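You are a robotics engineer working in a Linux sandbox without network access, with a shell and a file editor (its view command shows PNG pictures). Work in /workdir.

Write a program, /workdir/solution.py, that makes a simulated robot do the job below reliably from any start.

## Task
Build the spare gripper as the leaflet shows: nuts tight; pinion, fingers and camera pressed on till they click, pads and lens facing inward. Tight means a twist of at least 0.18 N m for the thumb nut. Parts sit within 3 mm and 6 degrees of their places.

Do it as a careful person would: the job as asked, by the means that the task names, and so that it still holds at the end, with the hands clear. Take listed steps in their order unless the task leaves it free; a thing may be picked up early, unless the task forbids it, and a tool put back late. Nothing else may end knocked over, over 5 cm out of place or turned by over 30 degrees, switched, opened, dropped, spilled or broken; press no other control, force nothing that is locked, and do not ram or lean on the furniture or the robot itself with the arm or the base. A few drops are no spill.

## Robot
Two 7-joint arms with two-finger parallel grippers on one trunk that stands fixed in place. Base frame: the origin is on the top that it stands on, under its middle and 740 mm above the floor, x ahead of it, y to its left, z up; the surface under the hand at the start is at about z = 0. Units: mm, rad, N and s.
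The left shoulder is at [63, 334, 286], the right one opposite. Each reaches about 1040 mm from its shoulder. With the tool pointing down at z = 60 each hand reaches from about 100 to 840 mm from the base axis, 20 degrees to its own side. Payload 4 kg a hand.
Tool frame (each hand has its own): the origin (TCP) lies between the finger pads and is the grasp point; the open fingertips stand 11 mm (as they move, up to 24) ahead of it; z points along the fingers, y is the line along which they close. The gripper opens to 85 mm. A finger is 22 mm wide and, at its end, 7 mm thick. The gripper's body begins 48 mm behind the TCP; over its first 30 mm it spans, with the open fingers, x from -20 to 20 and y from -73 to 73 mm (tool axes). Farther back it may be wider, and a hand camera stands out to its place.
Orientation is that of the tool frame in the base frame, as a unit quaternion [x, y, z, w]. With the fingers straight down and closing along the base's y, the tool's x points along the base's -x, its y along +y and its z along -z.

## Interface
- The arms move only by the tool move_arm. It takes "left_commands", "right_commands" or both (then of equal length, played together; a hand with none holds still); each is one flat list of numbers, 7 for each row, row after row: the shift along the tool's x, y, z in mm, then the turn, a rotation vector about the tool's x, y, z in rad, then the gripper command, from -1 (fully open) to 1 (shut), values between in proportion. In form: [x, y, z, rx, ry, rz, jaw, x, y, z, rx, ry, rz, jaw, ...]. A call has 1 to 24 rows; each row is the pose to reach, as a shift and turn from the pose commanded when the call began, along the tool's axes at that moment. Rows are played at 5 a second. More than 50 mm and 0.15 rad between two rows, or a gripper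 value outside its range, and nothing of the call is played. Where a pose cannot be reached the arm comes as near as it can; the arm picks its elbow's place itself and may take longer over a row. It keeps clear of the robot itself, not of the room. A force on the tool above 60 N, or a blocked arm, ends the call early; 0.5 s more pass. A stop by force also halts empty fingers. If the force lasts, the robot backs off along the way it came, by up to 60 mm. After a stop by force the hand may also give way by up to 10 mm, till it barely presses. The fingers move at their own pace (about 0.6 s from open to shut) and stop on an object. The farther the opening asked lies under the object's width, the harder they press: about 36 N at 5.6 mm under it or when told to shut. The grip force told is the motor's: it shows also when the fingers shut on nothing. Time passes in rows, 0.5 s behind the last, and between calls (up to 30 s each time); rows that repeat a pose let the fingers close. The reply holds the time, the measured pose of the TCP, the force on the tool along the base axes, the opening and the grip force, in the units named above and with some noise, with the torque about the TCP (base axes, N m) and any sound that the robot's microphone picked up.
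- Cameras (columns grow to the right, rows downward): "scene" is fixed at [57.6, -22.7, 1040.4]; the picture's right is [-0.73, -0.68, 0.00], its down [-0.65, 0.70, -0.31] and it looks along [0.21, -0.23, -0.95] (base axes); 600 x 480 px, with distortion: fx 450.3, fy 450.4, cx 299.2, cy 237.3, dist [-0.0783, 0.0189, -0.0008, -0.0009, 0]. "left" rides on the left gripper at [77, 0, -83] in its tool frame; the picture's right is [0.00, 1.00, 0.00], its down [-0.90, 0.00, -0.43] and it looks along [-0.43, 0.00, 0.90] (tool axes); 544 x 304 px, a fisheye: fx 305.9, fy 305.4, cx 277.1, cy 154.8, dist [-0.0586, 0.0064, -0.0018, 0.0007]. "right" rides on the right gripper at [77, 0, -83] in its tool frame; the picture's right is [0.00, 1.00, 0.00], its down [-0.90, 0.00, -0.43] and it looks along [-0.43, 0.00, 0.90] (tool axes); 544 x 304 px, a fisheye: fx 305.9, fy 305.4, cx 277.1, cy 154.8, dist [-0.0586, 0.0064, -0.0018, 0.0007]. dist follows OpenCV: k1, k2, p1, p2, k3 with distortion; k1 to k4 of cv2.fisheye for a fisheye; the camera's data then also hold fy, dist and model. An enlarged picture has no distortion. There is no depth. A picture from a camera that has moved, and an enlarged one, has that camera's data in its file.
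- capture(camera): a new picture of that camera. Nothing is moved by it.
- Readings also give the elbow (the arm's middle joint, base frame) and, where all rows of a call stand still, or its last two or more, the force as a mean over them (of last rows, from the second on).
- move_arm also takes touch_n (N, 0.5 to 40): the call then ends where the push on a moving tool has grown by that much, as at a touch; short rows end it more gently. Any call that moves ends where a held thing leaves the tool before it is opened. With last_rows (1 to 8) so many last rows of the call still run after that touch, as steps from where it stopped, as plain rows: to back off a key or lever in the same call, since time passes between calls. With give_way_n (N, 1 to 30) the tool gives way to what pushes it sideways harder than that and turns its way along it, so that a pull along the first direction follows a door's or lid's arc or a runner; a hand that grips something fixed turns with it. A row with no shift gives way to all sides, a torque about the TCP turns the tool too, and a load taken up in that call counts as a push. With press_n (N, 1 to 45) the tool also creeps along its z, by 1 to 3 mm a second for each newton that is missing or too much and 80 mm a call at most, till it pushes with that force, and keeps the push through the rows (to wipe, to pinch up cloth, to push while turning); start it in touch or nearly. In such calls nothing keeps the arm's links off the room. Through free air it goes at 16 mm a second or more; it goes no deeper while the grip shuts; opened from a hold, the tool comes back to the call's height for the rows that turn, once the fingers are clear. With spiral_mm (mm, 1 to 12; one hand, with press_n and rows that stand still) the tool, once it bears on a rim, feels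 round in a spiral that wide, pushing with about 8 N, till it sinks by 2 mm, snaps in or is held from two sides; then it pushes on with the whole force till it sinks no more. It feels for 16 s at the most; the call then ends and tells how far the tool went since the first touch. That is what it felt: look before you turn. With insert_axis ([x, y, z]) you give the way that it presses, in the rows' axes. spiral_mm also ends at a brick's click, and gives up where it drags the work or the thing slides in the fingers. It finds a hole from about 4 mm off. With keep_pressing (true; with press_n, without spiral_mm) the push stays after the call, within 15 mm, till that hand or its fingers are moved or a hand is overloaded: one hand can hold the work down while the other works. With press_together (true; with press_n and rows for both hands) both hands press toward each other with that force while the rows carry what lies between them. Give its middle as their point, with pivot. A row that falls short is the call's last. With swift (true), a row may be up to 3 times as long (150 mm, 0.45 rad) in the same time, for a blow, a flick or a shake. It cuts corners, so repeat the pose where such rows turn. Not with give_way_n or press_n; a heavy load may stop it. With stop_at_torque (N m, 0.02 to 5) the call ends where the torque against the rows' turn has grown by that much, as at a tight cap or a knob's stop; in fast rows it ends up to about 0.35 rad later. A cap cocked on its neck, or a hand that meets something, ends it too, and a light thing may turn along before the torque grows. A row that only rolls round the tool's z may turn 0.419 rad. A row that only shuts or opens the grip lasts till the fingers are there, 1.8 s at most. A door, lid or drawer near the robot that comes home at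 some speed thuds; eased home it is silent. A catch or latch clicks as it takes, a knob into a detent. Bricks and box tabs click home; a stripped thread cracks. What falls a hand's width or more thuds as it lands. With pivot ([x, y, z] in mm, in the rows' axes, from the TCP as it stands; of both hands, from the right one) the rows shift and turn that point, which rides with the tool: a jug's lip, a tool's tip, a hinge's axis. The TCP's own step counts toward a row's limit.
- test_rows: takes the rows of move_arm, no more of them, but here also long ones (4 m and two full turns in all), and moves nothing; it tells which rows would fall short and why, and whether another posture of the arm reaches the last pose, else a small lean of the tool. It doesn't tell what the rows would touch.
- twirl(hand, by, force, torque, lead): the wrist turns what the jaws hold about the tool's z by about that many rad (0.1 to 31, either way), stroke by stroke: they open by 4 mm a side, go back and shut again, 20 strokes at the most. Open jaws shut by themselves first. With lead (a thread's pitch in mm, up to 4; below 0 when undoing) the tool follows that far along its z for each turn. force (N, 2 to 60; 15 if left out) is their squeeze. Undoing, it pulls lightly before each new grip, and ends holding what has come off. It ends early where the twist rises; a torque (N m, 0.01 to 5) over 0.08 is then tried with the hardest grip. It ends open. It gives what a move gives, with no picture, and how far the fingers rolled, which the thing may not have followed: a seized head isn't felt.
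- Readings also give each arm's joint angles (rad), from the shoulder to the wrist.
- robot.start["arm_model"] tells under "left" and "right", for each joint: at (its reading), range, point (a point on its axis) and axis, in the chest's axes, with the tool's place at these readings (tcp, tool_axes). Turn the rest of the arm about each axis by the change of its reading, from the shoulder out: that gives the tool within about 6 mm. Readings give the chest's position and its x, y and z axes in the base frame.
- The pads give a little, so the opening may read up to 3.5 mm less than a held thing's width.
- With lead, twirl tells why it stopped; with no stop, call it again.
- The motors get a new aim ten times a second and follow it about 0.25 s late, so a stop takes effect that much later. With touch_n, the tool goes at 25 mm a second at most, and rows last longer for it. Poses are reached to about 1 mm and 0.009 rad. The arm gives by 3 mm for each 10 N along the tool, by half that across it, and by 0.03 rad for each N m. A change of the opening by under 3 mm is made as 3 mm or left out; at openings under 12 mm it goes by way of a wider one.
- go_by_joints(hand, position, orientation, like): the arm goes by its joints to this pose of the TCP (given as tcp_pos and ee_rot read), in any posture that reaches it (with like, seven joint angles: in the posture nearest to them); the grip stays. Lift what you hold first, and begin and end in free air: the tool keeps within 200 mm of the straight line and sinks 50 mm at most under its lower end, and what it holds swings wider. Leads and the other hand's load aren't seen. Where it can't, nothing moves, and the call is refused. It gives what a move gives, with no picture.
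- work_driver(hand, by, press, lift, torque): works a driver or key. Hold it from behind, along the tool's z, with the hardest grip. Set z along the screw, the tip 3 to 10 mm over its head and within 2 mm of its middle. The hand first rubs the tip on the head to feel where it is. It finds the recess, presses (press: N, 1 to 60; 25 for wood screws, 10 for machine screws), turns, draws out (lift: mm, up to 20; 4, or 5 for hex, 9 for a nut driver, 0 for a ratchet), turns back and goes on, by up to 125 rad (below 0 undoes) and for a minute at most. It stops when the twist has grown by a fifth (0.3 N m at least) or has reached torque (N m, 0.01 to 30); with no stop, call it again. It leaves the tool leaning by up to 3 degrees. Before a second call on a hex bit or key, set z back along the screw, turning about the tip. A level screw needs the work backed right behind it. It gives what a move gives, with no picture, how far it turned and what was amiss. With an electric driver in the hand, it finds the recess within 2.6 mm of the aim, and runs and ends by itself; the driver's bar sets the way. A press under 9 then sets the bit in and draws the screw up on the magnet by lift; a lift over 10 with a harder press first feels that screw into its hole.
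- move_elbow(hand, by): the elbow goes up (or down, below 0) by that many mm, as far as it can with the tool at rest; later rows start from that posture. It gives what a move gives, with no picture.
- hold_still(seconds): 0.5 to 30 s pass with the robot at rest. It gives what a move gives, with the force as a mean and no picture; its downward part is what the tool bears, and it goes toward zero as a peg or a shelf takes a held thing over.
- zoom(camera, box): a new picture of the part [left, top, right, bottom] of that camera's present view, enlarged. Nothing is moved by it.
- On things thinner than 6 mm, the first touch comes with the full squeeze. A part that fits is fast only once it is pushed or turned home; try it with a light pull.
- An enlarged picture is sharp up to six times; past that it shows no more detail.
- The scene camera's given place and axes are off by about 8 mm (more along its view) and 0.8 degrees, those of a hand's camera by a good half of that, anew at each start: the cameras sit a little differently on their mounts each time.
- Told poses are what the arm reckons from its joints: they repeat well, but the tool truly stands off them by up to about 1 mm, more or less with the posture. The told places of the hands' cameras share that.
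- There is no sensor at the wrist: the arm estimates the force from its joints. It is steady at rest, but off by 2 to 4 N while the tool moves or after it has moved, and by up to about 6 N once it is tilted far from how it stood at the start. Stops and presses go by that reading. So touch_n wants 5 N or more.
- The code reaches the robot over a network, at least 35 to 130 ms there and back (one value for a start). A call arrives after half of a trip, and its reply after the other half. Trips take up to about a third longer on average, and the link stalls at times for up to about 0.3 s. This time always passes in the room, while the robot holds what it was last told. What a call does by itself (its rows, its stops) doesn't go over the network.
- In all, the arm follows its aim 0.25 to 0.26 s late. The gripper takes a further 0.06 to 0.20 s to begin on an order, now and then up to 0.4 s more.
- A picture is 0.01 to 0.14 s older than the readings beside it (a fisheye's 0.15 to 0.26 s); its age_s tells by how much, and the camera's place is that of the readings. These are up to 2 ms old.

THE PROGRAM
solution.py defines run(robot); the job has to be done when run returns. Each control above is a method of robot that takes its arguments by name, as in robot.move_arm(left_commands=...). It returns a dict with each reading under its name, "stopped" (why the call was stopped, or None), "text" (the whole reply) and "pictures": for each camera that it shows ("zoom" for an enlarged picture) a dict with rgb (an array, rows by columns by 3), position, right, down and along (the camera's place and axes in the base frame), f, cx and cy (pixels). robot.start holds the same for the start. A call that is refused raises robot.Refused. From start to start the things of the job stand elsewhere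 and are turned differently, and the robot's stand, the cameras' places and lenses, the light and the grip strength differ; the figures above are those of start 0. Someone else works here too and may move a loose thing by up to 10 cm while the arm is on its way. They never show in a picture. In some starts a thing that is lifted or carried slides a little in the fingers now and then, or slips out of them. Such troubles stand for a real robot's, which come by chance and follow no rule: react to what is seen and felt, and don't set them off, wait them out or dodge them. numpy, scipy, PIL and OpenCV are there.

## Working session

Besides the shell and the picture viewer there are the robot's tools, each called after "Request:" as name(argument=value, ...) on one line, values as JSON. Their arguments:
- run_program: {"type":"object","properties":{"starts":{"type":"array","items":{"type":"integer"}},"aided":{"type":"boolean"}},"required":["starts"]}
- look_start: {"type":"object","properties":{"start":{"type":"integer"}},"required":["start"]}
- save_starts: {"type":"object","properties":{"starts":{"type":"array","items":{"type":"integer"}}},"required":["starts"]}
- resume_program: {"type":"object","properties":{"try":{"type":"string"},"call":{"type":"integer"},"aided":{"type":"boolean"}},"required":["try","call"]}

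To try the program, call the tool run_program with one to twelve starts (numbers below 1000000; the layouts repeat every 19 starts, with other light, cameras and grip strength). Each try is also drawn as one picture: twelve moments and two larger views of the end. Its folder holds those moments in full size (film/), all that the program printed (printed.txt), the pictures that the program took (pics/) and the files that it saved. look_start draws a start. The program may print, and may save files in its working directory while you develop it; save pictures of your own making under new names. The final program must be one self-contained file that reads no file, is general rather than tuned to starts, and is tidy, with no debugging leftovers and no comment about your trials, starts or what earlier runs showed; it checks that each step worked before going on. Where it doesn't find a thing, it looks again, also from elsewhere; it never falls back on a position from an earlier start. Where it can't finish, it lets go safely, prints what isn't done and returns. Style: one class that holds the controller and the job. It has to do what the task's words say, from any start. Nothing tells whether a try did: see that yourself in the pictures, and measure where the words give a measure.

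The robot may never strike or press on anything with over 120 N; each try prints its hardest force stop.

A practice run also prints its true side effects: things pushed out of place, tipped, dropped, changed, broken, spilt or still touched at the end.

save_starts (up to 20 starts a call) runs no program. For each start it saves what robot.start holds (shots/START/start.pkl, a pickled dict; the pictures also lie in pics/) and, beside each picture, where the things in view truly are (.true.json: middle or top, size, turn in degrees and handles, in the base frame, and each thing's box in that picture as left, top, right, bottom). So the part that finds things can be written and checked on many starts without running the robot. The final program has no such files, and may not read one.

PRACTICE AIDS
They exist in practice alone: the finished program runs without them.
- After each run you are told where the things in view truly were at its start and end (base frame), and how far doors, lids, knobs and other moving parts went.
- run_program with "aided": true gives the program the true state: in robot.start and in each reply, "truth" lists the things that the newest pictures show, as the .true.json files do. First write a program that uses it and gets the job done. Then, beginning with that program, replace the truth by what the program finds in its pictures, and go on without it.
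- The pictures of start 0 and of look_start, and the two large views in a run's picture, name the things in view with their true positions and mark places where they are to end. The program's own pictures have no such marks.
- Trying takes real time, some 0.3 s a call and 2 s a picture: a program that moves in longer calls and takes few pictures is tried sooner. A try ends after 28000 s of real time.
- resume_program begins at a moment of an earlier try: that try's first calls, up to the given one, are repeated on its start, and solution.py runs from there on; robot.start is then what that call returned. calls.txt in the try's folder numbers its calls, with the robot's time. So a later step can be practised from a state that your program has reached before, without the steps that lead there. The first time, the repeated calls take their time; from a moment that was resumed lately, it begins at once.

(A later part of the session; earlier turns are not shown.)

```bash
cd /workdir; cat src/f_work.py
```

```text
    # ------------------------------------------------------------ measuring

    def sight_housing(self, views):
        """Takes the housing, with all that is fitted to it, to be where these pictures show it."""
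        fit = self.refine(self.housing, self.site, views, [1, 1, 0.7, 0.1, 0.1, 0.3], (3, 2, 1, 0.7, 0.5))
        change = (fit.T if fit.share > 0.5 and gap(fit.T, self.site)[0] < 4 else self.site) @ inverse(self.housing.T)
        for thing in [self.housing, *self.placed.values()]:
            thing.T = change @ thing.T

    def measure_load(self):
        """Measures how the part lies between the jaws; tells whether it was made out there."""
        kind, grip = self.load.part.kind, self.load.grip
        points = np.r_[apply(inverse(grip), kind.form.corners), box(-15, 15, 0, 0, 10, 40)]
        view = self.shoot(apply(self.tool(), points), 20)
        fit = fit_grip(kind, view, grip, 0.3)
        if fit.share < 0.8:
            slid = find_grip(kind, view, grip)
            fit = slid if slid.share > fit.share + 0.12 and merit(slid) > merit(fit) + 5 else fit
        if fit.share > 0.5:
            self.load.grip = fit.grip
        return fit.share > 0.5

    def seat_of(self, step):
        return (self.placed[step.on] if step.on else self.housing).T @ step.seat

    def sight_base(self, step):
        """Measures the fitted part that a step builds on, if the camera sees enough of it."""
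        base = self.placed[step.on]
        view = self.shoot(apply(base.T, crown(base.form, 12)), 25)
        tilt = 1.5 if base.kind is BRACKET else 0.02
        fit = self.refine(base, base.T, [view], [1, 1, 0.02, tilt, tilt, 0.5], (2, 1, 0.5, 0.3))
        if fit.share > 0.55:
            base.T = fit.T

    # ------------------------------------------------------------ taking and putting

    def grasp(self, part, plan):
        """Closes the jaws on a part, after a last look at it; gives the pose over it."""
        way, name = plan.take, part.kind.name
        self.hover(way, plan.grip.width + TAKE_SPREAD)
        self.glide([way.near] * 2)
        view = self.shoot(apply(part.T, part.form.corners), 20)
        fit = self.refine(part, part.T, [view], [1, 1, 0.15, 0.3, 0.3, 1], (3, 1.5, 0.8, 0.5, 0.3))
        in_view = fit.length > 30
        if in_view and fit.share < 0.5:
            self.failed.pop()
            self.forget(part)
            raise RuntimeError(f"the {name} is not where it was")
        part.T = (fit.T if in_view else part.T) @ way.same
        goal = part.T @ plan.grip.T
        near, over = goal @ inverse(way.T) @ np.array([way.near, way.over])
        if not (self.glide(near) and self.glide([over, goal], 5, touch_n=10)):
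            raise RuntimeError(f"the hand met something on its way down to the {name}")
        off = twist_of(inverse(goal) @ self.tool())[:3]
        self.set_jaws(0)
        if not -4 < self.width() - plan.grip.width < 2:
            raise RuntimeError(f"the jaws did not close on the {name} as planned")
        self.load = Record(part=part, grip=plan.grip.T @ shift(off[0], 0, off[2]), width=self.width())
        return over

    def take(self, part, plan):
        """Grips a part and lifts it."""
        over = self.grasp(part, plan)
        if not (self.glide(over, 5, touch_n=18) and self.glide(plan.take.hover, 12) and self.holding()):
            raise RuntimeError(f"the {part.kind.name} did not come up with the hand")
        if not self.measure_load():
            raise RuntimeError(f"the {part.kind.name} lies askew in the jaws")
        self.failed.pop()

    def slide(self, part, distance):
        """Moves a fitted part along the racks' guides."""
        plan = self.transfer(part, part.T, part.T, TAKE_WEIGHT, {})
        if not plan:
            raise RuntimeError(f"no way to move the {part.kind.name}")
        self.grasp(part, plan)
        self.glide(shift(*distance * part.T[:3, 0]) @ self.aim[self.hand], 0.5, touch_n=15)
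        self.let_go()

    def holding(self):
        return self.load is not None and abs(self.width() - self.load.width) < 2.5

    def let_go(self):
        """Opens the jaws and goes back up the way that the hand came down."""
        self.load.part.T = self.tool() @ inverse(self.load.grip)
        width, self.load = self.width(), None
        self.set_jaws(width + 1 + SPREAD)
        self.glide([shift(*LIFT * upward(self.tool())) @ self.aim[self.hand], self.way.hover])
        self.failed.pop()

    def line_up(self, target):
        """The tool's pose that sets the part in the jaws on a target; None if it has slid too far for that."""
        if not self.measure_load():
            return None
        part = self.load.part
        held = self.tool() @ inverse(self.load.grip)
        target = nearest_alike(part.kind, target, held)
        if len(part.kind.alike) > 4:
            target = target @ turn(Z, heading(inverse(target) @ held))
        goal = target @ self.load.grip
        things = self.things() + self.floors
        room = min(self.hand_room(goal, self.load.width + spread, things) for spread in (0, SPREAD))
        return goal if room > -1 and gap(goal, self.tool())[1] < 30 and self.reachable(self.line(goal, 25)) else None

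    def height_over(self, goal):
        return self.tool()[2, 3] - goal[2, 3]

    def press(self, force, seconds, move=np.zeros(3), **options):
        """Pushes straight down, standing still or through a level shift."""
        start = self.aim[self.hand]
        self.play([shift(*share * move) @ start for share in np.linspace(0, 1, round(5 * seconds))], press_n=force,
                  insert_axis=(-start[2, :3]).tolist(), **options)

    def lower(self, goal, entry):
        """Lowers the tool with care to a little under a pose, or till it touches."""
        if not self.glide(shift(z=entry + 4) @ goal, 15):
            raise RuntimeError("the hand met something on its way down")
        self.glide(shift(z=-2.5) @ goal, 4, touch_n=6)

    def set_down(self, way, target):
        """Lowers the part in the jaws till it touches the bench, and leaves it there."""
        self.hover(way)
        self.settle()
        goal = self.line_up(target)
        goal, entry = (way.T, 25) if goal is None else (goal, 8)
        self.lower(goal, entry)
        if self.height_over(goal) > entry or not self.holding():
            raise RuntimeError("the spot for setting down is not free")
        self.let_go()

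    def insert(self, step, way):
        """Guides the part in the jaws into its seat, feeling for the opening if need be, and lets go."""
        self.hover(way)
        for _ in range(3):
            self.settle()
            self.sight_housing([self.shoot()])
            if step.on:
                self.sight_base(step)
            goal = self.line_up(shift(z=step.thread) @ self.seat_of(step))
            if goal is None:
                raise RuntimeError(f"the {step.kind.name} has slid too far in the jaws")
            self.lower(goal, step.entry)
            for height, options in ((2.5, {}), (step.caught, {"spiral_mm": 2.5})):
                if self.height_over(goal) > height and self.holding():
                    self.press(8, 1.6, **options)
            if not self.holding():
                raise RuntimeError(f"the {step.kind.name} slipped out of the jaws")
            if self.height_over(goal) <= step.caught:
                return self.let_go()
            self.glide([shift(z=step.entry + 4) @ goal, way.hover], 10)
            self.swing(self.hand, self.joints(), way.hover)
        raise RuntimeError(f"the {step.kind.name} does not go in")

    def push(self, part, step):
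        """Presses on a part with the shut fingertips, harder each time, till it clicks."""
        part.T = nearest_alike(part.kind, part.T, self.seat_of(step))
        top, things, found = apply(part.T, step.button or part.kind.top), self.things(), []
        top[2] += max(self.seat_of(step)[2, 3] - part.T[2, 3], 0)
        for pitch in (0, 10, 20, 30, 40):
            for hand, yaw, side in itertools.product(HANDS, range(0, 360, 30), (1, -1) if pitch else (0,)):
                T = shift(*top + 3 * Z) @ turn(Z, yaw) @ OVER @ turn(Y, side * pitch) @ shift(8 * side, 0, -tip(0))
                way = self.access(hand, T, 0, 0, things)
                if way:
                    found.append((pitch / 10 + (way.costs + self.effort(hand, way.q)).min(), way))
            if found and min(cost for cost, _ in found) < pitch / 10 + 2.5:
                break
        if not found:
            raise RuntimeError(f"no way to press on the {part.kind.name}")
        way = min(found, key=lambda pair: pair[0])[1]
        self.hover(way, 0)
        self.lower(shift(z=-5) @ way.T, 5)
        for force in (14, 22, 32, 44) if step.button else (12,):
            self.press(force, 1.2)
            if self.clicked:
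                break
        self.glide(way.hover)
        self.set_jaws(OPEN)
        self.failed.pop()

    # ------------------------------------------------------------ parts that lie too cramped to be gripped

    def shoves(self, part):
        """Level shifts for which a part has room, first those that bring it to the most open place."""
        things, found = self.things(part) + self.stand, []
        middle = apply(part.T, part.form.middle) * [1, 1, 0]
        least = apart(part.form, part.T, things + self.floors, 0.1) - 1
        for azimuth in range(0, 360, 15):
            for length in range(10, 81, 10):
                move = apply(turn(Z, heading(self.site) + azimuth), length * X)
                if apart(part.form, shift(*move) @ part.T, things + self.floors, 0.1) < least:
                    break
                rooms = np.min([clearance(thing.form, thing.T, middle + move + FUNNEL, 15) for thing in things], 0)
                rim = inset(TABLE, *apply(inverse(self.site), middle + move)[:2])
                if length % 30 == 20:
                    worth = np.clip(rooms / 15, 0, 1).mean() + min(rim, 150) / 200 + 0.01 * self.chance.normal()
                    found.append((worth, move))
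        return [move for _, move in sorted(found, key=lambda pair: -pair[0])]

    def way_to_shove(self, part, move, on_top):
        """A way down to where the shut fingertips stand behind a part or over its top, to shift it; or None."""
        beads, ahead, hand_form = apply(part.T, part.form.beads), unit(move), hand_shape(0)
        middle, others, found = beads.mean(0), self.things(part), []
        lane = beads[np.abs((beads - middle) @ np.cross(Z, ahead)) < 12]
        rear, (bottom, top) = middle + ahead * (((lane - middle) @ ahead).min() - 4), np.sort(lane[:, 2])[[0, -1]]
        heights = [z for z in (2, MAT_TOP + 2) if bottom - 12 < z < top - 3] or [bottom + 2]
        if on_top:
            crest = lane[np.abs((lane - middle) @ ahead) < 8, 2].max()
            heights = [crest + 3] if crest - bottom < 1.2 * np.ptp(lane @ ahead) else []
        for tilt in (0, 20, 38, 54):
            for side, yaw, height in itertools.product(range(0, 360 if tilt else 1, 45), range(0, 360, 45), heights):
                R = aligning(X, ahead) @ turn(apply(turn(Z, side), X), tilt) @ turn(Z, yaw) @ OVER
                pads = apply(R, hand_form.beads)
                low = pads[pads[:, 2] < pads[:, 2].min() + (0.5 if on_top else top - height)]
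                spot = (middle if on_top else rear - ahead * ((low - low.mean(0)) @ ahead).max()) - low.mean(0)
                T = shift(*spot[:2], height - low[:, 2].min()) @ R
                track = [shift(*share * move) @ T for share in np.linspace(1, 0, 6)]
                if all(apart(hand_form, P, self.floors, 1) > 0.3 and self.hand_room(P, 0, others) > 1 for P in track):
                    for hand in HANDS:
                        q = postures(self.arms[hand], track[0])
                        if len(q) and self.room(hand, q, others, whole=False).max() > 8:
                            found.append(self.access(hand, T, 0, 0, self.things(), slants=(0, 35, -35)))
            if any(found):
                return min(filter(None, found), key=lambda way: way.cost)
        return None

    def shove(self, part):
        """Pushes or draws a part toward more open room with the shut fingertips; tells whether there was a way to."""
        for move, on_top in itertools.product(self.shoves(part), (False, True)):
            way = self.way_to_shove(part, move, on_top)
            if way:
                self.hover(way, 0)
                if not (self.glide(way.near) and self.glide([way.over, way.T], 5, touch_n=10)):
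                    raise RuntimeError(f"the hand met something near the {part.kind.name}")
                if on_top:
                    self.glide(shift(z=-5) @ way.T, 3, touch_n=6)
                    self.press(6, 0.8)
                    self.press(6, 4.8, move)
                else:
                    self.glide(shift(*move) @ way.T, 3, touch_n=10)
                part.T = shift(*(self.tool() - way.T)[:2, 3]) @ part.T
                self.glide([shift(z=6 * on_top) @ self.aim[self.hand], way.T, way.over, way.hover], 15)
                self.set_jaws(OPEN)
                return True
        return False

    # ------------------------------------------------------------ nuts

    def plan_strokes(self, nut, seat):
        """The way down to a nut from which the hand can turn it farthest, and that turn to either side."""
        things, best = self.things(nut), Record(cost=np.inf)
        for pitch, side, hand in itertools.product((0, 12, 18, 24, 30, 36), (1, -1), HANDS):
            if pitch / 12 > best.cost or side < 0 == pitch:
                continue
            depth = 6.5 - 7 * np.sin(np.radians(pitch))
            grip = shift(z=9) @ OVER @ turn(Y, side * pitch) @ shift(z=depth - tip(25))
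            poses = [seat @ turn(Z, yaw) @ grip for yaw in range(0, 360, 15)]
            rings = []
            for T in poses:
                q = postures(self.arms[hand], T)
                free = len(q) and self.hand_room(T, 25 + SPREAD, things) > 0.5
                rings.append(q[self.room(hand, q, things, whole=False) > 15] if free else q[:0])
            for k, T in enumerate(poses):
                way = len(rings[k]) and self.access(hand, T, 25, SPREAD, things)
                if way:
                    start = way.q[way.costs.argmin()]
                    way.q, way.costs = way.q[[way.costs.argmin()]], np.array([way.cost])
                    sweep = 15 * min(chain(start, [rings[(k + s * n) % 24] for n in range(7)]) - 1 for s in (1, -1))
                    cost = pitch / 12 + 150 / max(sweep, 1e-3) + way.cost / 2 + 0.7 * (hand != self.hand)
                    if sweep >= 15 and cost < best.cost:
                        best = Record(cost=cost, way=way, sweep=min(sweep, 85))
        if best.cost == np.inf:
            raise RuntimeError("no room to turn the nut")
        return best.way, best.sweep

    def tighten(self, nut, step):
        """Runs a nut down its stud stroke by stroke, till it keeps standing against the hardest grip."""
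        way, sweep = self.plan_strokes(nut, self.seat_of(step))
        before = self.housing.T
        self.hover(way, 25 + SPREAD)
        self.sight_housing([self.shoot()])
        middle = shift(z=0.8) @ self.housing.T @ inverse(before) @ way.T
        axis = shift(*self.seat_of(step)[:3, 3])

        def arc(first, last):
            angles = np.linspace(first, last, 2 + int(abs(last - first) / 8))[1:]
            return [axis @ shift(z=a / 200) @ turn(Z, a) @ inverse(axis) @ middle for a in angles]

        if not (self.glide(shift(z=24) @ middle) and self.glide(middle, 5, touch_n=10)):
            raise RuntimeError("the hand met something on its way down to the nut")
        while not (self.reachable(arc(0, sweep)) and self.reachable(arc(0, -sweep))):
            sweep -= 15
            if sweep < 15:
                raise RuntimeError("the arm cannot turn the nut")
        at, turned, stood = 0.0, 0.0, 0
        while stood < 3:
            if turned > 360 * (step.thread + 6):
                raise RuntimeError("the nut turns without getting tight")
            self.play(arc(at, sweep))
            self.set_jaws(0)
            if abs(self.width() - 25.5) > 2.5:
                raise RuntimeError("the nut is not between the jaws")
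            at, widths = sweep, []
            for end in (20 - sweep, 10 - sweep, -sweep):
                stopped = not self.play(arc(at, end), stop_at_torque=TIGHT_TORQUE) and self.now["stopped"]
                at = heading(self.aim[self.hand] @ inverse(middle))
                widths.append(self.width())
                if stopped:
                    break
            stood = stood + 1 if stopped or np.ptp(widths) > 0.55 else max(stood - 1, 0)
            turned += sweep - at
            self.set_jaws(25 + SPREAD)
        self.play(arc(at, 0))
        self.glide(way.hover)
        self.failed.pop()

    # ------------------------------------------------------------ the job

    def place_of(self, step):
        """Where the leaflet wants a step's part to end."""
        return next((self.place_of(base) for base in STEPS if base.name == step.on), self.housing.T) @ step.seat

    def check(self, part, step):
        """Measures a part from two sides: how far its middle is off its place; None if neither seen nor heard there."""
        self.set_jaws(OPEN)
        views, points = [], apply(self.seat_of(step), crown(part.form, 20))
        for _ in range(2):
            self.go_look(points, 250, views, (part,))
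            self.settle()
            views.append(self.shoot(np.r_[points, apply(self.housing.T, HOUSING.corners)]))
        self.sight_housing(views)
        part.views, place = views, self.place_of(step)
        seat = nearest_alike(part.kind, self.seat_of(step), part.T)
        starts = [seat @ spin for spin in spins(part.kind)]
        starts += [seat @ shift(x) for x in (-4, 4) if part.kind.slides]
        fit = max((self.refine(part, shift(z=height) @ start, views, [2, 2, 3, 2, 2, 4], (3, 2, 1, 0.7, 0.5))
                   for height, start in itertools.product((0, 3, 6), starts)), key=merit)
        if any(merit(other) > 1.1 * max(merit(fit), 0) + 10 for other in self.flipped(part, fit.T, views)):
            return None
        T = nearest_alike(part.kind, fit.T, place)
        off = apply(inverse(place) @ T, part.form.middle) - part.form.middle
        if fit.share < 0.5 or np.hypot(off[0] * (not part.kind.slides), off[1]) > 3:
            return np.zeros(3) if self.clicked else None
        part.T = T
        return off * [1, 1, not self.clicked]

    def fit_part(self, step):
        """Takes a part of the step's kind to its seat."""
        for _ in range(5):
            part = self.locate(step.kind)
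            part.tries += 1
            plan = self.plan(part, shift(z=step.thread) @ self.seat_of(step))
            if not plan and self.shove(part):
                continue
            if not plan:
                for other in [*self.parts, part]:
                    if gap(other.T, part.T)[0] < 150 and not among(other, self.placed.values()):
                        self.forget(other)
                raise RuntimeError(f"no way to grip the {step.kind.name}")
            self.take(part, plan)
            if gap(plan.target, self.seat_of(step))[0] < 15:
                self.clicked = False
                self.insert(step, plan.put)
                return part
            part.regrips += 1
            self.set_down(plan.put, plan.target)
            part.tries -= 1.01
        raise RuntimeError(f"the {step.kind.name} cannot be gripped the right way")

    def do(self, step):
        """Carries out a step of the leaflet, or goes on with it if its part already stands on its seat."""
        off = self.check(self.begun, step) if self.begun else None
        if off is None:
            self.begun = None
            self.begun, off = self.fit_part(step), np.zeros(3)
        part = self.begun
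        if step.thread:
            self.tighten(part, step)
        elif step.button and not self.clicked or off[2] > LOOSE:
            self.push(part, step)
        off = self.check(part, step)
        for _ in range(3):
            if off is not None and part.kind.slides and abs(off[0]) > 2 and off[2] < LOOSE:
                self.slide(part, -off[0])
                off = self.check(part, step)
        if off is None or np.abs(off).max() > LOOSE or step.button and not self.clicked:
            self.misfits += 1
            if self.misfits % 2 == 0 and not (self.clicked or step.thread):
                self.begun = None
            raise RuntimeError(f"the {step.name} does not sit in its place")
        place = self.place_of(step)
        part.T = place @ shift(*off[:2]) @ turn(Z, heading(inverse(place) @ part.T))
        self.placed[step.name], self.begun, self.misfits = part, None, 0

    def back_off(self):
        """After a mishap: lifts the hand clear, and sets down what it still holds."""
        self.settle()
        self.aim[self.hand] = self.tool()
        if self.load and not self.holding():
            self.forget(self.load.part)
            self.load, self.lost_at = None, self.tool()[:3, 3] * [1, 1, 0]
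        if not self.load:
            self.set_jaws(max(self.width() + SPREAD, 25))
        if self.way and self.height_over(self.way.hover) < -10:
            self.glide([shift(*LIFT * upward(self.tool())) @ self.tool(), self.way.hover], 10)
        for _ in range(4):
            if self.room(self.hand, self.joints()[None], self.things(), self.load)[0] < MARGIN:
                self.glide(shift(*25 * upward(self.tool())) @ self.aim[self.hand], 10)
        if self.load:
            self.put_aside()

    def put_aside(self):
        """Sets the part in the jaws down on a free spot: so that it rests, or else as it hangs from the hand."""
        part, grip = self.load.part, Record(T=self.load.grip, width=self.load.width)
        hanging, spots = OVER @ inverse(grip.T), self.free_spots(part)
        hanging = shift(z=max(-apply(hanging, part.form.corners)[:, 2].min(), tip(grip.width) + 1)) @ hanging
        for rest in [shift(z=drop) @ rest for rest in rests(part.kind.name) for drop in (0, 2)] + [hanging]:
            found = [(way.total + self.effort(self.hand, way.q).min(), way, T) for T in self.places(part, spots, rest)
                     for way in self.ways(self.hand, part, grip, T, False, TAKE_WEIGHT)]
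            if found:
                return self.set_down(*min(found, key=lambda choice: choice[0])[1:])
        raise RuntimeError(f"no place to set the {part.kind.name} down")

    def get_ready(self):
        """Measures both cameras, and finds the kit and its parts."""
        if not self.rest:
            for hand in HANDS:
                self.calibrate(hand)
        if not self.parts:
            self.find_kit()
        self.lost_at = self.site[:3, 3]
        self.survey(KINDS.values(), self.lost_at)

    def withdraw(self):
        for hand in (self.hand, OTHER[self.hand]) if self.rest else ():
            self.park(hand)

    def attempt(self, name, action, *arguments):
        """Runs an action, anew after each mishap; tells whether it worked."""
        self.failed, self.shunned = [], []
        for _ in range(ATTEMPTS):
            try:
                if self.troubled:
                    self.back_off()
                self.troubled = True
                action(*arguments)
                self.troubled = False
                return True
            except (RuntimeError, ValueError) as trouble:
                print(f"{name}: {trouble}")
        return False

    def build(self):
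        """Does the whole job, and takes the hands clear."""
        if self.attempt("getting ready", self.get_ready):
            all(self.attempt(step.name, self.do, step) for step in STEPS)
        self.attempt("clearing the hands", self.withdraw)
        left = [step.name for step in STEPS if step.name not in self.placed]
        print("Not done: " + ", ".join(left) if left else "The gripper is built.")


def run(robot):
    GripperBuilder(robot).build()
```

```bash
cd /workdir; cat src/d_arm.py; sed -n 1,200p src/e_job.py
```

```text
# ---------------------------------------------------------------- arm kinematics

# Balls that cover an arm: (link, height over the shoulder with the arm straight up, radius), then the hand's.
ARM_BALLS = [(2, h, 50) for h in (150, 220, 290, 355)] + [(3, 421, 62)] + [(4, h, 48) for h in (490, 555, 620, 680)]
ARM_BALLS += [(5, 735, 54), (6, 790, 48)]
HAND_BALLS = [(0, 0, -215, 47), (0, 0, -165, 44), (0, 0, -120, 42), (0, 0, -75, 42), (-44, 0, -99, 28),
              (80, 0, -98, 28), (0, 0, 6, 21)]
HAND_BALLS += [(x, s * y, z, r) for s in (1, -1) for x, y, z, r in
               ((58, 25, -151, 33), (0, 46, -72, 30), (0, 50, -38, 26), (0, 46, -4, 19), (0, 22, 6, 21))]
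SWIVELS = np.radians([0, -12, 12, -25, 25, -40, 40, -58, 58])
JOINT_MARGIN = np.array([0.12, 0.1, 0.12, 0.035, 0.12, 0.07, 0.14])


def make_arm(model, chest):
    """An arm's joints as they lie when it stands straight up."""
    points, axes, T = [], [], chest
    for point, axis, reading in zip(model["point"], model["axis"], model["at"]):
        points.append(apply(T, point))
        axes.append(unit(T[:3, :3] @ axis))
        T = T @ shift(*point) @ turn(axis, -np.degrees(reading)) @ shift(*-np.array(point))
    points, axes = np.array(points), np.array(axes)
    tool = T @ pose(model["tcp"], Rotation.from_matrix(np.array(model["tool_axes"]).T).as_matrix())
    spins = np.array([np.cross(np.eye(3), axis) for axis in axes])
    heights = points[:, 2]
    balls = [(link, [*points[link, :2], heights[1] + height], r) for link, height, r in ARM_BALLS]
    balls += [(6, apply(tool, ball[:3]), ball[3]) for ball in HAND_BALLS]
    return Record(points=points, spins=spins, signs=np.sign(axes.sum(1)), limits=np.array(model["range"]),
                  tool=shift(*-points[6]) @ tool, shoulder=np.r_[points[0, :2], heights[1]],
                  upper=heights[3] - heights[1], fore=heights[5] - heights[3], hand=tool[2, 3] - heights[5],
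                  links=np.array([b[0] for b in balls]), radii=np.array([b[2] for b in balls], float),
                  balls=np.array([b[1] - points[b[0]] for b in balls]))


def link_poses(arm, q):
    """The poses of the seven links for rows of joint angles."""
    sin, cos = np.sin(q)[..., None, None], np.cos(q)[..., None, None]
    T = np.tile(np.eye(4), (len(q), 7, 1, 1))
    T[..., :3, :3] += sin * arm.spins + (1 - cos) * (arm.spins @ arm.spins)
    T[..., :3, 3] = np.diff(arm.points, axis=0, prepend=np.zeros((1, 3)))
    for i in range(1, 7):
        T[:, i] = T[:, i - 1] @ T[:, i]
    return T


def tool_poses(arm, q):
    return link_poses(arm, q)[:, 6] @ arm.tool


def ball_centres(arm, q):
    T = link_poses(arm, q)[:, arm.links]
    return (T[..., :3, :3] @ arm.balls[..., None])[..., 0] + T[..., :3, 3]


def three_angles(R, sign):
    """Turns about z, y and z that make up the rotations; sign is that of the middle one."""
    return np.c_[np.arctan2(sign * R[:, 1, 2], sign * R[:, 0, 2]), sign * np.arccos(np.clip(R[:, 2, 2], -1, 1)),
                 np.arctan2(sign * R[:, 2, 1], -sign * R[:, 2, 0])]


def postures(arm, T):
    """Rows of joint angles that reach a tool pose: each place of the elbow, each way of shoulder and wrist."""
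    swivel, shoulder, wrist = np.array(list(itertools.product(SWIVELS, (1, -1), (1, -1)))).T
    reach = np.tile(T[:3, 3] - arm.hand * T[:3, 2] - arm.shoulder, (len(swivel), 1))
    if not 200 < np.linalg.norm(reach[0]) < arm.upper + arm.fore:
        return np.zeros((0, 7))
    for _ in range(3):
        far, along = np.linalg.norm(reach, axis=1, keepdims=True), unit(reach)
        up = unit(Z - along[:, 2:] * along)
        out = np.cos(swivel)[:, None] * up + np.sin(swivel)[:, None] * np.cross(along, up)
        cos = np.clip((arm.upper ** 2 + far ** 2 - arm.fore ** 2) / (2 * arm.upper * far), -1, 0.9999)
        upper = cos * along + np.sqrt(1 - cos ** 2) * out
        fore, hinge = unit(reach - arm.upper * upper), np.cross(out, along)
        frames = [np.stack([np.cross(hinge, link), hinge, link], 2) for link in (upper, fore)]
        left_over = frames[1].transpose(0, 2, 1) @ T[:3, :3] @ arm.tool[:3, :3].T
        q = arm.signs * np.c_[three_angles(frames[0], shoulder), np.arccos(np.clip((upper * fore).sum(1), -1, 1)),
                              three_angles(left_over, wrist)]
        miss = T[:3, 3] - tool_poses(arm, q)[:, :3, 3]
        reach = reach + miss
    return q[(leeway(arm, q) > 0).all(1) & (np.linalg.norm(miss, axis=1) < 4) & (q[:, 3] > 0.3)]


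def leeway(arm, q):
    """How far each joint may still turn."""
    return np.minimum(q - arm.limits[:, 0], arm.limits[:, 1] - q) - JOINT_MARGIN


def elbow_turn(arm, q):
    """Degrees by which the elbow is swung from its highest place."""
    elbow, wrist = (link_poses(arm, q)[:, link, :3, 3] - arm.shoulder for link in (3, 5))
    cos = (unit(np.cross(elbow, wrist)) * unit(np.cross(Z, wrist))).sum(1)
    return np.degrees(np.arccos(np.clip(cos, -1, 1)))


def unlike(arm, q, other):
    """Whether an arm stands clearly elsewhere in two postures."""
    return np.linalg.norm(np.subtract(*ball_centres(arm, np.array([q, other]))), axis=1).max() > 60


def strain(arm, q):
    """How awkward postures are: near a joint's end, with the elbow aside, or with the wrist straight or turned over."""
    links = link_poses(arm, q)
    near_end = np.maximum(1 - leeway(arm, q) / (4 * JOINT_MARGIN), 0) ** 2
    return (1.5 * near_end.sum(1) + 2 * np.abs(links[:, 3, 2, 1]) + 0.25 * np.abs(q[:, [2, 4]]).sum(1)
            + 4 * np.maximum(0.5 - np.abs(q[:, 5]), 0) + 3 * np.maximum(0.7 - q[:, 3], 0))


def chain(start, rings):
    """Through how many of the sets of postures an arm can go on from a posture in small steps."""
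    for count, q in enumerate(rings):
        change = np.abs(q - start).max(1)
        if not len(q) or change.min() > 0.75:
            return count
        start = q[change.argmin()]
    return len(rings)
# ---------------------------------------------------------------- grips

@lru_cache(maxsize=None)
def grips(name):
    """The ways to hold a kind of part: the tool's pose in the part's frame, the width, and a cost."""
    kind, found = KINDS[name], {}
    for order, place in enumerate(kind.holds):
        for (rank, skew, depth), pitch, side in itertools.product(place.offsets, np.arange(-180, 180, 7.5), (0, 180)):
            T = place.T @ turn(Y, pitch) @ shift(skew, 0, depth - tip(place.width)) @ turn(Z, side)
            x, y, z = apply(inverse(T), kind.form.beads).T
            bite = np.minimum(tip(place.width) - z, 13 - np.abs(x))[np.abs(np.abs(y) - place.width / 2) < 1].max()
            key = min(map(tuple, (np.array(kind.alike) @ T).round(1).reshape(-1, 16)))
            if bite > 4 and key not in found:
                cost = 0.3 * order + 4 * place.spare + 0.25 * rank + abs(skew) / 25 + 0.1 * max(9 - bite, 0) ** 2
                clear = apart(hand_shape(place.width + 4), T, [Record(form=kind.form, T=np.eye(4))]) > 0.5
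                found[key] = clear and Record(T=T, width=place.width, cost=cost)
    return [grip for grip in found.values() if grip]


def lean(T):
    """Degrees by which a tool leans from pointing straight down."""
    return float(np.degrees(np.arccos(np.clip(-T[2, 2], -1, 1))))


def upward(T):
    """The direction nearest to straight up in which open jaws slide off what stands between them."""
    return unit(Z - T[2, 1] * T[:3, 1])


def lean_cost(T, weight):
    return weight * lean(T) * (1 + lean(T) / 50)


def among(thing, things):
    return any(thing is other for other in things)


def clash(a, b):
    """Whether two parts would lie in each other."""
    return np.linalg.norm(apply(a.T, a.form.middle) - apply(b.T, b.form.middle)) < 10 or apart(a.form, a.T, [b]) < -4


def upright(kind, T):
    """How nearly a part stands the right way up, from -1 to 1."""
    return max((T @ same)[2, 2] for same in kind.alike)


HANDS = ("left", "right")
OTHER = {"left": "right", "right": "left"}
LOW_THINGS = Record(form=shape([(box(-1200, 1200, -1200, 1200, -50, 36), "unknown")]), T=np.eye(4))
CARRYING_SPACE = box(-300, 460, -190, 240, 0, 200)
FUNNEL = lathe([(28, 8), (45, 15), (35, 45), (70, 45), (45, 100), (95, 100), (60, 200), (140, 200)], sides=12)
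OPEN = 85.0
MARGIN = 14.0
MOST_LEAN = 62.0
TIGHT_TORQUE = 0.35
ATTEMPTS = 12
FAIR_SHARE = 0.64
LOOSE = 3.0
TAKE_SPREAD, SPREAD = 12, 7
LIFT = 20.0
TAKE_WEIGHT, PUT_WEIGHT, PUT_WEIGHTS, REGRIP_COST = 0.02, 0.045, {"nut": 0.08, "pinion": 0.06}, 2.5
LOOKS = ((0, 0), (-25, 0), (20, 0), (-50, 0), (-10, 28), (-10, -28))


class GripperBuilder:
    """Controls both arms and builds the gripper. A step that goes wrong raises RuntimeError and is tried anew."""

    def __init__(self, robot):
        self.robot = robot
        self.now = dict(robot.start)
        chest = pose(self.now["chest position"], np.array(self.now["chest axes"]).T)
        self.arms = {hand: make_arm(self.now["arm_model"][hand], chest) for hand in HANDS}
        self.aim = {hand: self.tool(hand) for hand in HANDS}
        self.opening = dict.fromkeys(HANDS, OPEN)
        self.lenses = {hand: make_view(self.now["pictures"][hand]) for hand in HANDS}
        self.mount = dict.fromkeys(HANDS, CAMERA_PLACE)
        self.table = {hand: bluest(self.lenses[hand]) for hand in HANDS}
        self.stand = [Record(form=form, T=np.eye(4)) for form in MAST]
        self.stand += [Record(form=PEDESTAL, T=shift(*arm.shoulder[:2])) for arm in self.arms.values()]
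        self.floors = []
        self.bounds = []
        self.fixed = []
        self.parts = []
        self.housing = None
        self.site = None
        self.rest = {}
        self.hand = "right"
        self.load = None
        self.way = None
        self.lost_at = np.zeros(3)
        self.placed = {}
        self.begun = None
        self.misfits = 0
        self.failed = []
        self.shunned = []
        self.clicked = False
        self.troubled = False
        self.chance = np.random.default_rng(0)

    # ------------------------------------------------------------ readings and plain moves

    def call(self, control, **arguments):
        try:
            reply = getattr(self.robot, control)(**arguments)
        except self.robot.Refused as refusal:
            raise RuntimeError(f"{control} was refused: {refusal}") from None
        self.now.update(reply)
        for sound in re.findall(r"snap|click|pop", "".join(re.findall(r"heard:.*", reply["text"]))):
            self.clicked = sound != "pop"
        return reply

    def tool(self, hand=None):
        hand = hand or self.hand
        return pose(self.now[hand + "_tcp_pos"], Rotation.from_quat(self.now[hand + "_ee_rot"]).as_matrix())

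    def joints(self, hand=None):
        return np.array(self.now[(hand or self.hand) + "_joint angles"])

    def width(self):
        return self.now[self.hand + "_width"]

    def rows(self, poses):
        """The rows that lead the working hand through poses."""
        back, jaw = inverse(self.aim[self.hand]), 1 - 2 * self.opening[self.hand] / OPEN
        return {self.hand + "_commands": [float(v) for T in poses for v in (*twist_of(back @ T), jaw)]}

    def play(self, poses, **options):
        """Plays poses as one call; tells whether the hand came to the last one."""
        reply = self.call("move_arm", **self.rows(poses), **options)
        far, turned = gap(self.tool(), poses[-1])
        followed = not reply["stopped"] and "press_n" not in options and far < 6 and turned < 8
        self.aim[self.hand] = poses[-1] if followed else self.tool()
        return followed and far < 2.5 and turned < 1.5

    def line(self, goals, step):
        """Poses along straight lines to a goal, or through several."""
        poses = [self.aim[self.hand]]
        for goal in np.reshape(goals, (-1, 4, 4)):
            start = poses[-1]
            whole = twist_of(inverse(start) @ goal)
            count = int(max(np.linalg.norm(whole[:3]) / step, np.linalg.norm(whole[3:]) / 0.12)) + 1
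            poses += [start @ twist(whole * k / count) for k in range(1, count + 1)]
        return poses[1:]

    def glide(self, goals, step=25.0, **options):
        """Moves the tool straight to a pose, or through several; tells whether it came there."""
        poses = self.line(goals, step)
        return all(self.play(poses[k:k + 24], **options) for k in range(0, len(poses), 24))

    def set_jaws(self, opening):
        self.opening[self.hand] = float(np.clip(opening, 0, OPEN))
        self.call("move_arm", **self.rows([self.aim[self.hand]]))

    # ------------------------------------------------------------ keeping clear

    def things(self, *without):
        """All that stands on the bench, as far as it is known."""
        skipped = without + ((self.load.part,) if self.load else ())
        return [thing for thing in self.bounds + self.fixed + self.parts if not among(thing, skipped)]

    def room(self, hand, q, things, load=None, whole=True):
        """For rows of joint angles, the narrowest gap round the arm; only with `whole` is the hand held off things."""
        arm, other = self.arms[hand], OTHER[hand]
        things = things + [LOW_THINGS] if whole else things
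        centres, radii = ball_centres(arm, q), arm.radii
        if load:
            carried = apply(inverse(load.grip), load.part.kind.balls)
            T = tool_poses(arm, q)
            centres = np.concatenate([centres, carried @ T[:, :3, :3].transpose(0, 2, 1) + T[:, None, :3, 3]], 1)
            radii = np.r_[radii, np.full(len(carried), load.part.kind.ball_radius)]
        gaps, end = np.full(centres.shape[:2], 80.0), None if whole else len(ARM_BALLS)
        for group, part in ((things + self.stand[:-2], slice(0, end)), (self.stand[-2:], slice(3, end))):
            for thing in group:
                room = clearance(thing.form, thing.T, centres[:, part], 110) - radii[part]
                gaps[:, part] = np.minimum(gaps[:, part], room)
        others = ball_centres(self.arms[other], self.rest.get(other, self.joints(other))[None])[0]
        between = np.linalg.norm(centres[:, :, None] - others, axis=3) - radii[:, None] - arm.radii - 15
        own = np.linalg.norm(centres[:, 9:, None] - centres[:, None, :2], axis=3) - radii[9:, None] - radii[:2]
        return np.minimum(gaps.min(1), np.minimum(between.min((1, 2)), own.min((1, 2))))

    def route(self, hand, goal):
        """Postures through which an arm goes to a goal on straight lines of its joints, with its elbow up.

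        A part is carried low and well inside the bench's rim; that space widens only while no way is found in it.
        """
        arm, start, things = self.arms[hand], self.joints(hand), self.things()
        load = self.load if hand == self.hand else None
        ends, slack = np.array([start, goal]), 20.0
        at_ends, most_turn = self.room(hand, ends, things, load) - 2, max(*elbow_turn(arm, ends) + 10, 70)

        def over_bench(q):
            return apply(inverse(self.site), tool_poses(arm, q)[:, :3, 3])

        def astray(q):
            space, spots = np.r_[CARRYING_SPACE, over_bench(ends)], over_bench(q)
            outside = np.maximum(space.min(0) - spots, spots - space.max(0)).max(1) > slack
            return outside & bool(load) | (elbow_turn(arm, q) > most_turn)

        def advance(a, b):
```

```bash
cd /workdir; sed -n 200,521p src/e_job.py
```

```text
        def advance(a, b):
            q = np.linspace(a, b, 3 + int(np.abs(b - a) @ [18, 18, 14, 14, 9, 9, 3]))
            need = np.minimum((at_ends + 45 * np.abs(q[:, None] - ends)[..., :6].max(2)).min(1), MARGIN)
            need[astray(q)] = np.inf
            for k in range(0, len(q), 20):
                blocked = np.flatnonzero(self.room(hand, q[k:k + 20], things, load) <= need[k:k + 20])
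                if len(blocked):
                    return q[int(0.7 * (k + blocked[0]))]
            return b

        def shortened(path):
            onward = next(k for k in range(len(path) - 1, 0, -1) if k == 1 or advance(path[0], path[k]) is path[k])
            return [path[onward]] + (shortened(path[onward:]) if onward < len(path) - 1 else [])

        if advance(start, goal) is goal:
            return [goal]
        trees = [[start]], [[goal]]
        for spread in (0.2, 0.35, 0.5) + (0.8, 0.4, 1.2) * 30:
            shares = np.clip(self.chance.uniform(-0.2, 1.2, (1000, 1)), 0, 1)
            vias = start + (goal - start) * shares + spread * self.chance.normal(size=(1000, 7))
            tools = tool_poses(arm, vias)
            vias = vias[(leeway(arm, vias) > 0).all(1) & (vias[:, 3] > 0.4) & ~astray(vias)
                        & (tools[:, 2, 2] < 0) & (tools[:, 2, 3] < 620)][:100]
            vias = vias[self.room(hand, vias, things, load) > 2 * MARGIN] if len(vias) else vias
            for via in sorted(vias, key=lambda v: np.linalg.norm(v - start) + np.linalg.norm(v - goal))[:20]:
                for tree in trees:
                    path = min(tree, key=lambda p: np.abs(p[-1] - via) @ [3, 3, 2, 2, 1, 1, 0.4] + 0.3 * len(p))
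                    tree.append(path + [advance(path[-1], via)])
                there, back = (tree[-1] for tree in trees)
                if advance(there[-1], back[-1]) is back[-1]:
                    return shortened(there + back[::-1])
            slack *= 1.06
        raise RuntimeError(f"no free way for the {hand} arm")

    def swing(self, hand, goal, T=None):
        """Turns an arm's joints to a posture, in pieces where the tool would stray far from the straight line."""
        start, arm = self.joints(hand), self.arms[hand]
        poses = tool_poses(arm, np.linspace(start, goal, 13))
        track, T = poses[:, :3, 3], poses[-1] if T is None else T
        stray = np.linalg.norm(track - np.linspace(track[0], track[-1], 13), axis=1).max()
        if stray < 130 and track[:, 2].min() > track[[0, -1], 2].min() - 30:
            try:
                reply = self.call("go_by_joints", hand=hand, position=T[:3, 3].tolist(), like=goal.tolist(),
                                  orientation=Rotation.from_matrix(T[:3, :3]).as_quat().tolist())
            except RuntimeError:
                if np.abs(goal - start).max() > 0.45:
                    reply = None
                elif self.glide(T):
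                    return
                else:
                    raise
            if reply:
                arrived = not reply["stopped"] and gap(self.tool(hand), T)[0] < 3
                self.aim[hand] = T if arrived else self.tool(hand)
                if not arrived or unlike(arm, self.joints(hand), goal):
                    raise RuntimeError(f"the {hand} arm did not come to its posture (stopped: {reply['stopped']})")
                return
        self.swing(hand, (start + goal) / 2)
        self.swing(hand, goal, T)

    def park(self, hand):
        """Takes an arm to its rest, round the other arm as that stands now."""
        rests, self.rest = self.rest, {}
        try:
            self.travel(hand, rests[hand])
        finally:
            self.rest = rests

    def travel(self, hand, goal, T=None):
        """Takes an arm to a posture round all that is known, after the other arm has gone to its rest."""
        other = OTHER[hand]
        for idle in (self.hand, OTHER[self.hand]):
            if self.rest and unlike(self.arms[other], self.joints(other), self.rest[other]):
                self.park(idle)
        self.hand, self.way = hand, None
        self.shunned.append(goal)
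        for via in self.route(hand, goal)[:-1]:
            self.swing(hand, via)
        self.swing(hand, goal, T)
        self.shunned.pop()

    def effort(self, hand, q):
        """What it costs to take an arm to each of these postures."""
        turning = np.abs(q - self.joints(hand)) * [1, 1, 1, 1, 1, 1, 0.5]
        shunned = sum(5 * (np.abs(q - other).max(1) < 0.7) for other in self.shunned)
        return strain(self.arms[hand], q) + 0.4 * turning.max(1) + 1.5 * (hand != self.hand) + shunned

    def choose_rests(self):
        """Picks a posture for each idle arm, high and turned away from the work."""
        rests = {}
        for hand, arm in self.arms.items():
            spots = [shift(*arm.shoulder[:2], 420) @ turn(Z, azimuth) @ shift(x=reach) @ OVER
                     for azimuth in range(-150, 151, 15) for reach in (210, 300)]
            q = np.concatenate([postures(arm, T) for T in spots])
            centres = ball_centres(arm, q)[..., :2]
            off_work = np.linalg.norm(centres - self.housing.T[:2, 3], axis=2)[:, 4:].min(1)
            off_other = np.linalg.norm(centres - self.arms[OTHER[hand]].shoulder[:2], axis=2).min(1)
            cost = strain(arm, q) - np.minimum(off_work, 520) / 80 - np.minimum(off_other, 620) / 80
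            rests[hand] = q[np.where(self.room(hand, q, self.things()) > 40, cost, np.inf).argmin()]
        self.rest = rests

    # ------------------------------------------------------------ pictures

    def shoot(self, points=None, border=6.0):
        """A picture of the working hand's camera, enlarged round points if they are given."""
        hand, lens = self.hand, self.lenses[self.hand]
        if points is None:
            picture = self.call("capture", camera=hand)["pictures"][hand]
        else:
            lens.T = self.tool() @ self.mount[hand]
            pixels = np.clip(project(lens, points), 0, lens.size)
            half = np.clip(np.ptp(pixels, axis=0).max() / 2 + border, 46, lens.size[1] / 2)
            centre = np.clip((pixels.min(0) + pixels.max(0)) / 2, half, lens.size - half)
            corners = np.r_[centre - half, centre + half].round().tolist()
            picture = self.call("zoom", camera=hand, box=corners)["pictures"]["zoom"]
        view = make_view(picture)
        view.tool = pose(self.tool()[:3, 3], view.told[:3, :3] @ CAMERA_TURN.T)
        view.T = view.tool @ self.mount[hand]
        view.hand, view.width, view.joints = hand, self.width(), {h: self.joints(h) for h in HANDS}
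        view.blinds, view.framing = [(hand_shape(round(self.width())), view.tool)], (points, border)
        return view

    def sight_pads(self):
        """Pictures of the hand's own pads at several openings, each with the pad's pose in the tool's frame."""
        sights = []
        for opening, groups in ((25, [(0, 1)]), (55, [(0, 1)]), (OPEN, [(0,), (1,)])):
            self.set_jaws(opening)
            self.settle()
            pad = shape(pad_solids(self.width()))
            for group in groups:
                sides = [(np.eye(4), HALF)[k] for k in group]
                tips = [apply(side, pad.corners[pad.corners[:, 2] > 0]) for side in sides]
                view = self.shoot(apply(self.tool(), np.concatenate(tips)), 40)
                place = shift(y=view.width / 2, z=tip(view.width))
                sights += [Record(**{**vars(view), "blinds": [], "pad": side @ place}) for side in sides]
        return sights

    def calibrate(self, hand):
        """Finds the camera's true place on the hand; where that is in doubt, also against another background."""
        self.hand = hand
        mount, share = fit_mount(self.sight_pads())
        for _ in range(2):
            if share < FAIR_SHARE:
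                self.glide(shift(z=25) @ self.aim[hand] @ turn(Z, -50 * np.sign(self.joints()[6])))
                mount, share = max((mount, share), fit_mount(self.sight_pads()), key=lambda fit: fit[1])
        self.mount[hand] = mount

    def go_look(self, points, distance, earlier=(), without=()):
        """Takes a hand to where its camera has a free view of points, from another side than the earlier views."""
        target, things, choices = points.mean(0), self.things(), []
        blinds = self.blinds(*without)
        for yaw, (pitch, roll) in itertools.product(range(0, 360, 30), LOOKS):
            R = turn(Z, yaw) @ turn(Y, pitch) @ turn(X, roll) @ OVER
            for far in (distance, 1.5 * distance):
                T = shift(*target) @ R @ shift(*-apply(CAMERA_PLACE, [0, -0.04 * far, far]))
                eye = T @ CAMERA_PLACE
                alike = max([1 - angle(eye[:3, 2], target - view.T[:3, 3]) / 50 for view in earlier] + [0])
                choices.append((12 * alike + 2 * (far > distance) + abs(angle(eye[:3, 2], -Z) - 30) / 25, T))
        best = Record(cost=np.inf)
        for cost, T in sorted(choices, key=lambda choice: choice[0]):
            if cost > best.cost:
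                break
            cost += 12 * hidden(Record(T=T @ CAMERA_PLACE), points, blinds).mean()
            for hand in [self.hand] if self.load else HANDS:
                q = postures(self.arms[hand], T)
                q = q[cost + self.effort(hand, q) < best.cost]
                q = q[self.room(hand, q, things, self.load) > MARGIN + 6] if len(q) else q
                if len(q):
                    costs = cost + self.effort(hand, q)
                    best = Record(cost=costs.min(), hand=hand, q=q[costs.argmin()], T=T)
        if best.cost == np.inf:
            raise RuntimeError("no place to look from")
        self.travel(best.hand, best.q, best.T)

    def blinds(self, *without):
        """The shapes and poses of all that may hide something from a camera."""
        return [(thing.form, thing.T) for thing in self.things(*without, *self.bounds) + self.stand]

    # ------------------------------------------------------------ planning a grip

    def hand_room(self, T, width, things):
        """The narrowest gap round the hand at a pose; the robot keeps some way off itself."""
        hand = hand_shape(round(width))
        return min(apart(hand, T, things), apart(hand, T, self.stand, 9) - 3)

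    def access(self, hand, T, width, spread, things, load=None, slants=(0,)):
        """How a hand comes to a tool pose, from above or else aslant; None if it can't.

        The way leads from a pose to hover at, with the arm's postures there and their costs, over two nearer ones.
        """
        arm, up = self.arms[hand], upward(T)
        aloft = all(apart(hand_shape(round(opening)), T, self.floors, 1) > 0.3 for opening in {width, width + spread})
        low = postures(arm, T) if aloft else []
        if not len(low) or self.hand_room(T, width + spread, things) < 0.5:
            return None
        low, over = low[self.room(hand, low, things, whole=False) > 8], shift(*LIFT * up) @ T
        least = min(self.hand_room(T, width, things), self.hand_room(T, width + spread, things) + 0.5,
                    self.hand_room(over, width + spread, things) + 0.5)
        shunned = sum(4 * (h == hand) * max(1 - np.dot(gap(T, P), (1 / 60, 1 / 40)), 0) for h, P in self.failed)
        cramped = None
        for slant in slants:
            out, narrowest, before, costs = apply(turn(T[:3, 1], slant), up), least, low, strain(arm, low)
            for distance in (35, 55, 80, 110, 145, 185, 225) if not slant or out @ T[:3, 2] < -0.6 else ():
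                hover = shift(*distance * out) @ over
                narrowest = min(narrowest, self.hand_room(hover, width + spread, things) + 0.5)
                q = postures(arm, hover)
                if narrowest < 1 or not len(q) or not len(before):
                    break
                if load and apart(load.part.form, hover @ inverse(load.grip), self.stand + things * bool(slant)) < 2:
                    break
                change = np.abs(q[:, None] - before).max(2)
                costs = np.where(change < 0.7, costs + change, np.inf).min(1)
                room = np.where(costs < np.inf, self.room(hand, q, things, load), -np.inf)
                good = room > (MARGIN + 2 if room.max() > MARGIN + 2 else 5)
                if good.any():
                    total = (costs + strain(arm, q))[good] / 2 + 0.3 * max(4 - narrowest, 0) + shunned + abs(slant) / 60
                    total += np.maximum(MARGIN + 2 - room[good], 0) / 4
                    way = Record(hand=hand, T=T, over=over, near=shift(*35 * out) @ over, hover=hover, q=q[good],
                                 costs=total, cost=total.min())
                    if room.max() > MARGIN + 2:
                        return way
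                    cramped = cramped if cramped and cramped.cost < way.cost else way
                going = (costs < np.inf) & (self.room(hand, q, things, whole=False) > 8)
                before, costs = q[going], costs[going]
        return cramped

    def ways(self, hand, part, grip, place, taking, weight):
        """All ways for a hand that takes or puts a part at a pose, one for each like turn of the part."""
        found, things, load = [], self.things(part), Record(part=part, grip=grip.T)
        spread, slants = (TAKE_SPREAD, (0, 35, -35)) if taking else (SPREAD, (0,))
        for same in part.kind.alike:
            T = place @ same @ grip.T
            way = lean(T) < MOST_LEAN and self.access(hand, T, grip.width, spread, things, load, slants)
            if way:
                found.append(Record(**vars(way), same=same, total=way.cost + lean_cost(T, weight)))
        return found

    def transfer(self, part, source, target, weight, known, limit=np.inf):
        """The cheapest way under a limit for one hand to take a part from one pose to another, or None."""
        def ends(hand, number, place, taking, weight):
            key = (hand, number, place.tobytes(), taking)
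            if key not in known:
                known[key] = self.ways(hand, part, choices[number], place, taking, weight)
            return known[key]

        def least_leans(place):
            ups = (place @ np.array(part.kind.alike))[:, 2, :3]
            return np.degrees(np.arccos(np.clip(-ups @ np.array([g.T[:3, 2] for g in choices]).T, -1, 1))).min(0)

        choices, best = grips(part.kind.name), None
        leans = np.array([least_leans(source), least_leans(target)])
        bounds = [g.cost for g in choices] + [TAKE_WEIGHT, weight] @ (leans * (1 + leans / 50))
        for number in np.argsort(bounds):
            if bounds[number] + 0.9 > limit:
                break
            for hand in HANDS if leans[:, number].max() < MOST_LEAN else ():
                takes = ends(hand, number, source, True, TAKE_WEIGHT)
                for take, put in itertools.product(takes, ends(hand, number, target, False, weight) if takes else ()):
                    turned = angle(take.T[:3, 0], put.T[:3, 0]) / 150
                    cost = choices[number].cost + take.total + put.total + turned + 0.7 * (hand != self.hand)
                    if cost < limit:
                        limit, best = cost, Record(cost=cost, grip=choices[number], take=take, put=put, target=target)
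        return best

    def free_spots(self, part):
        """Level places with room to set a part down, spread over the work area, the handiest first."""
        x, y = np.mgrid[-320:400:20, -240:220:20].reshape(2, -1)
        on_mat = inset(MAT, x, y)
        spots = apply(self.housing.T, np.c_[x, y, np.where(on_mat > 0, MAT_TOP, 0)])
        room = np.min([clearance(thing.form, thing.T, spots + 7 * Z, 150) - part.form.radius
                       for thing in self.things(part) + self.stand], 0)
        reach = np.array([np.linalg.norm(spots - arm.shoulder * [1, 1, 0], axis=1) for arm in self.arms.values()])
        cost = np.abs(reach - 430).min(0) / 100 + np.hypot(x, y) / 200 - np.minimum(room, 70) / 25
        cost += sum(3 * (np.linalg.norm(spots - T[:3, 3], axis=1) < 70) for _, T in self.failed)
        chosen = []
        for k in np.argsort(cost):
            if room[k] > 25 and abs(on_mat[k]) > part.form.radius + 4:
                if all(np.linalg.norm(spots[k] - other) > 110 for other in chosen):
                    chosen.append(spots[k])
        return chosen[:6]

    def places(self, part, spots, rest):
        """Poses in which a part may rest on these spots, lined up with the housing."""
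        period = part.kind.period if abs(rest[2, 2]) > 0.99 else 360
        return [shift(*spot) @ turn(Z, heading(self.site) + yaw) @ rest
                for spot in spots for yaw in np.arange(0, period, 45)]

    def plan(self, part, target):
        """How to take a part next: straight to its target, or to a spot where it can be gripped better; or None."""
        known, weight, spots = {}, PUT_WEIGHTS.get(part.kind.name, PUT_WEIGHT), self.free_spots(part)
        best = self.transfer(part, part.T, target, weight, known)
        limit, spare = best.cost - REGRIP_COST - 3 * part.regrips if best else np.inf, None
        if limit < 5:
            return best
        for rest, drop in itertools.product(rests(part.kind.name), (0, 4)):
            gain = upright(part.kind, rest) - upright(part.kind, part.T)
            if gain <= -0.5 or gain >= 0.5 and drop:
                continue
            for place in self.places(part, spots, rest):
                first = self.transfer(part, part.T, shift(z=drop) @ place, TAKE_WEIGHT, known, limit - 1)
                second = first and self.transfer(part, place, target, weight, known, limit - first.cost)
                if second:
                    best, limit = first, first.cost + second.cost - 0.3
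                elif gain > 0.5 or part.regrips < 2:
                    spare = spare or first
            if best:
                return best
        return spare

    def hover(self, way, opening=None):
        """Goes to where a way down begins, sets the jaws, and makes sure that the arm can follow it."""
        self.failed.append((way.hand, way.T))
        q = way.q[(way.costs + self.effort(way.hand, way.q) - strain(self.arms[way.hand], way.q)).argmin()]
        self.travel(way.hand, q, way.hover)
        self.way = way
        if opening is not None:
            self.set_jaws(opening)
        if not self.reachable(self.line([way.over, way.T], 25)):
            raise RuntimeError("the arm cannot follow the way down")

    def reachable(self, poses):
        return not any("fall short" in key for key in self.call("test_rows", **self.rows(poses)))
```

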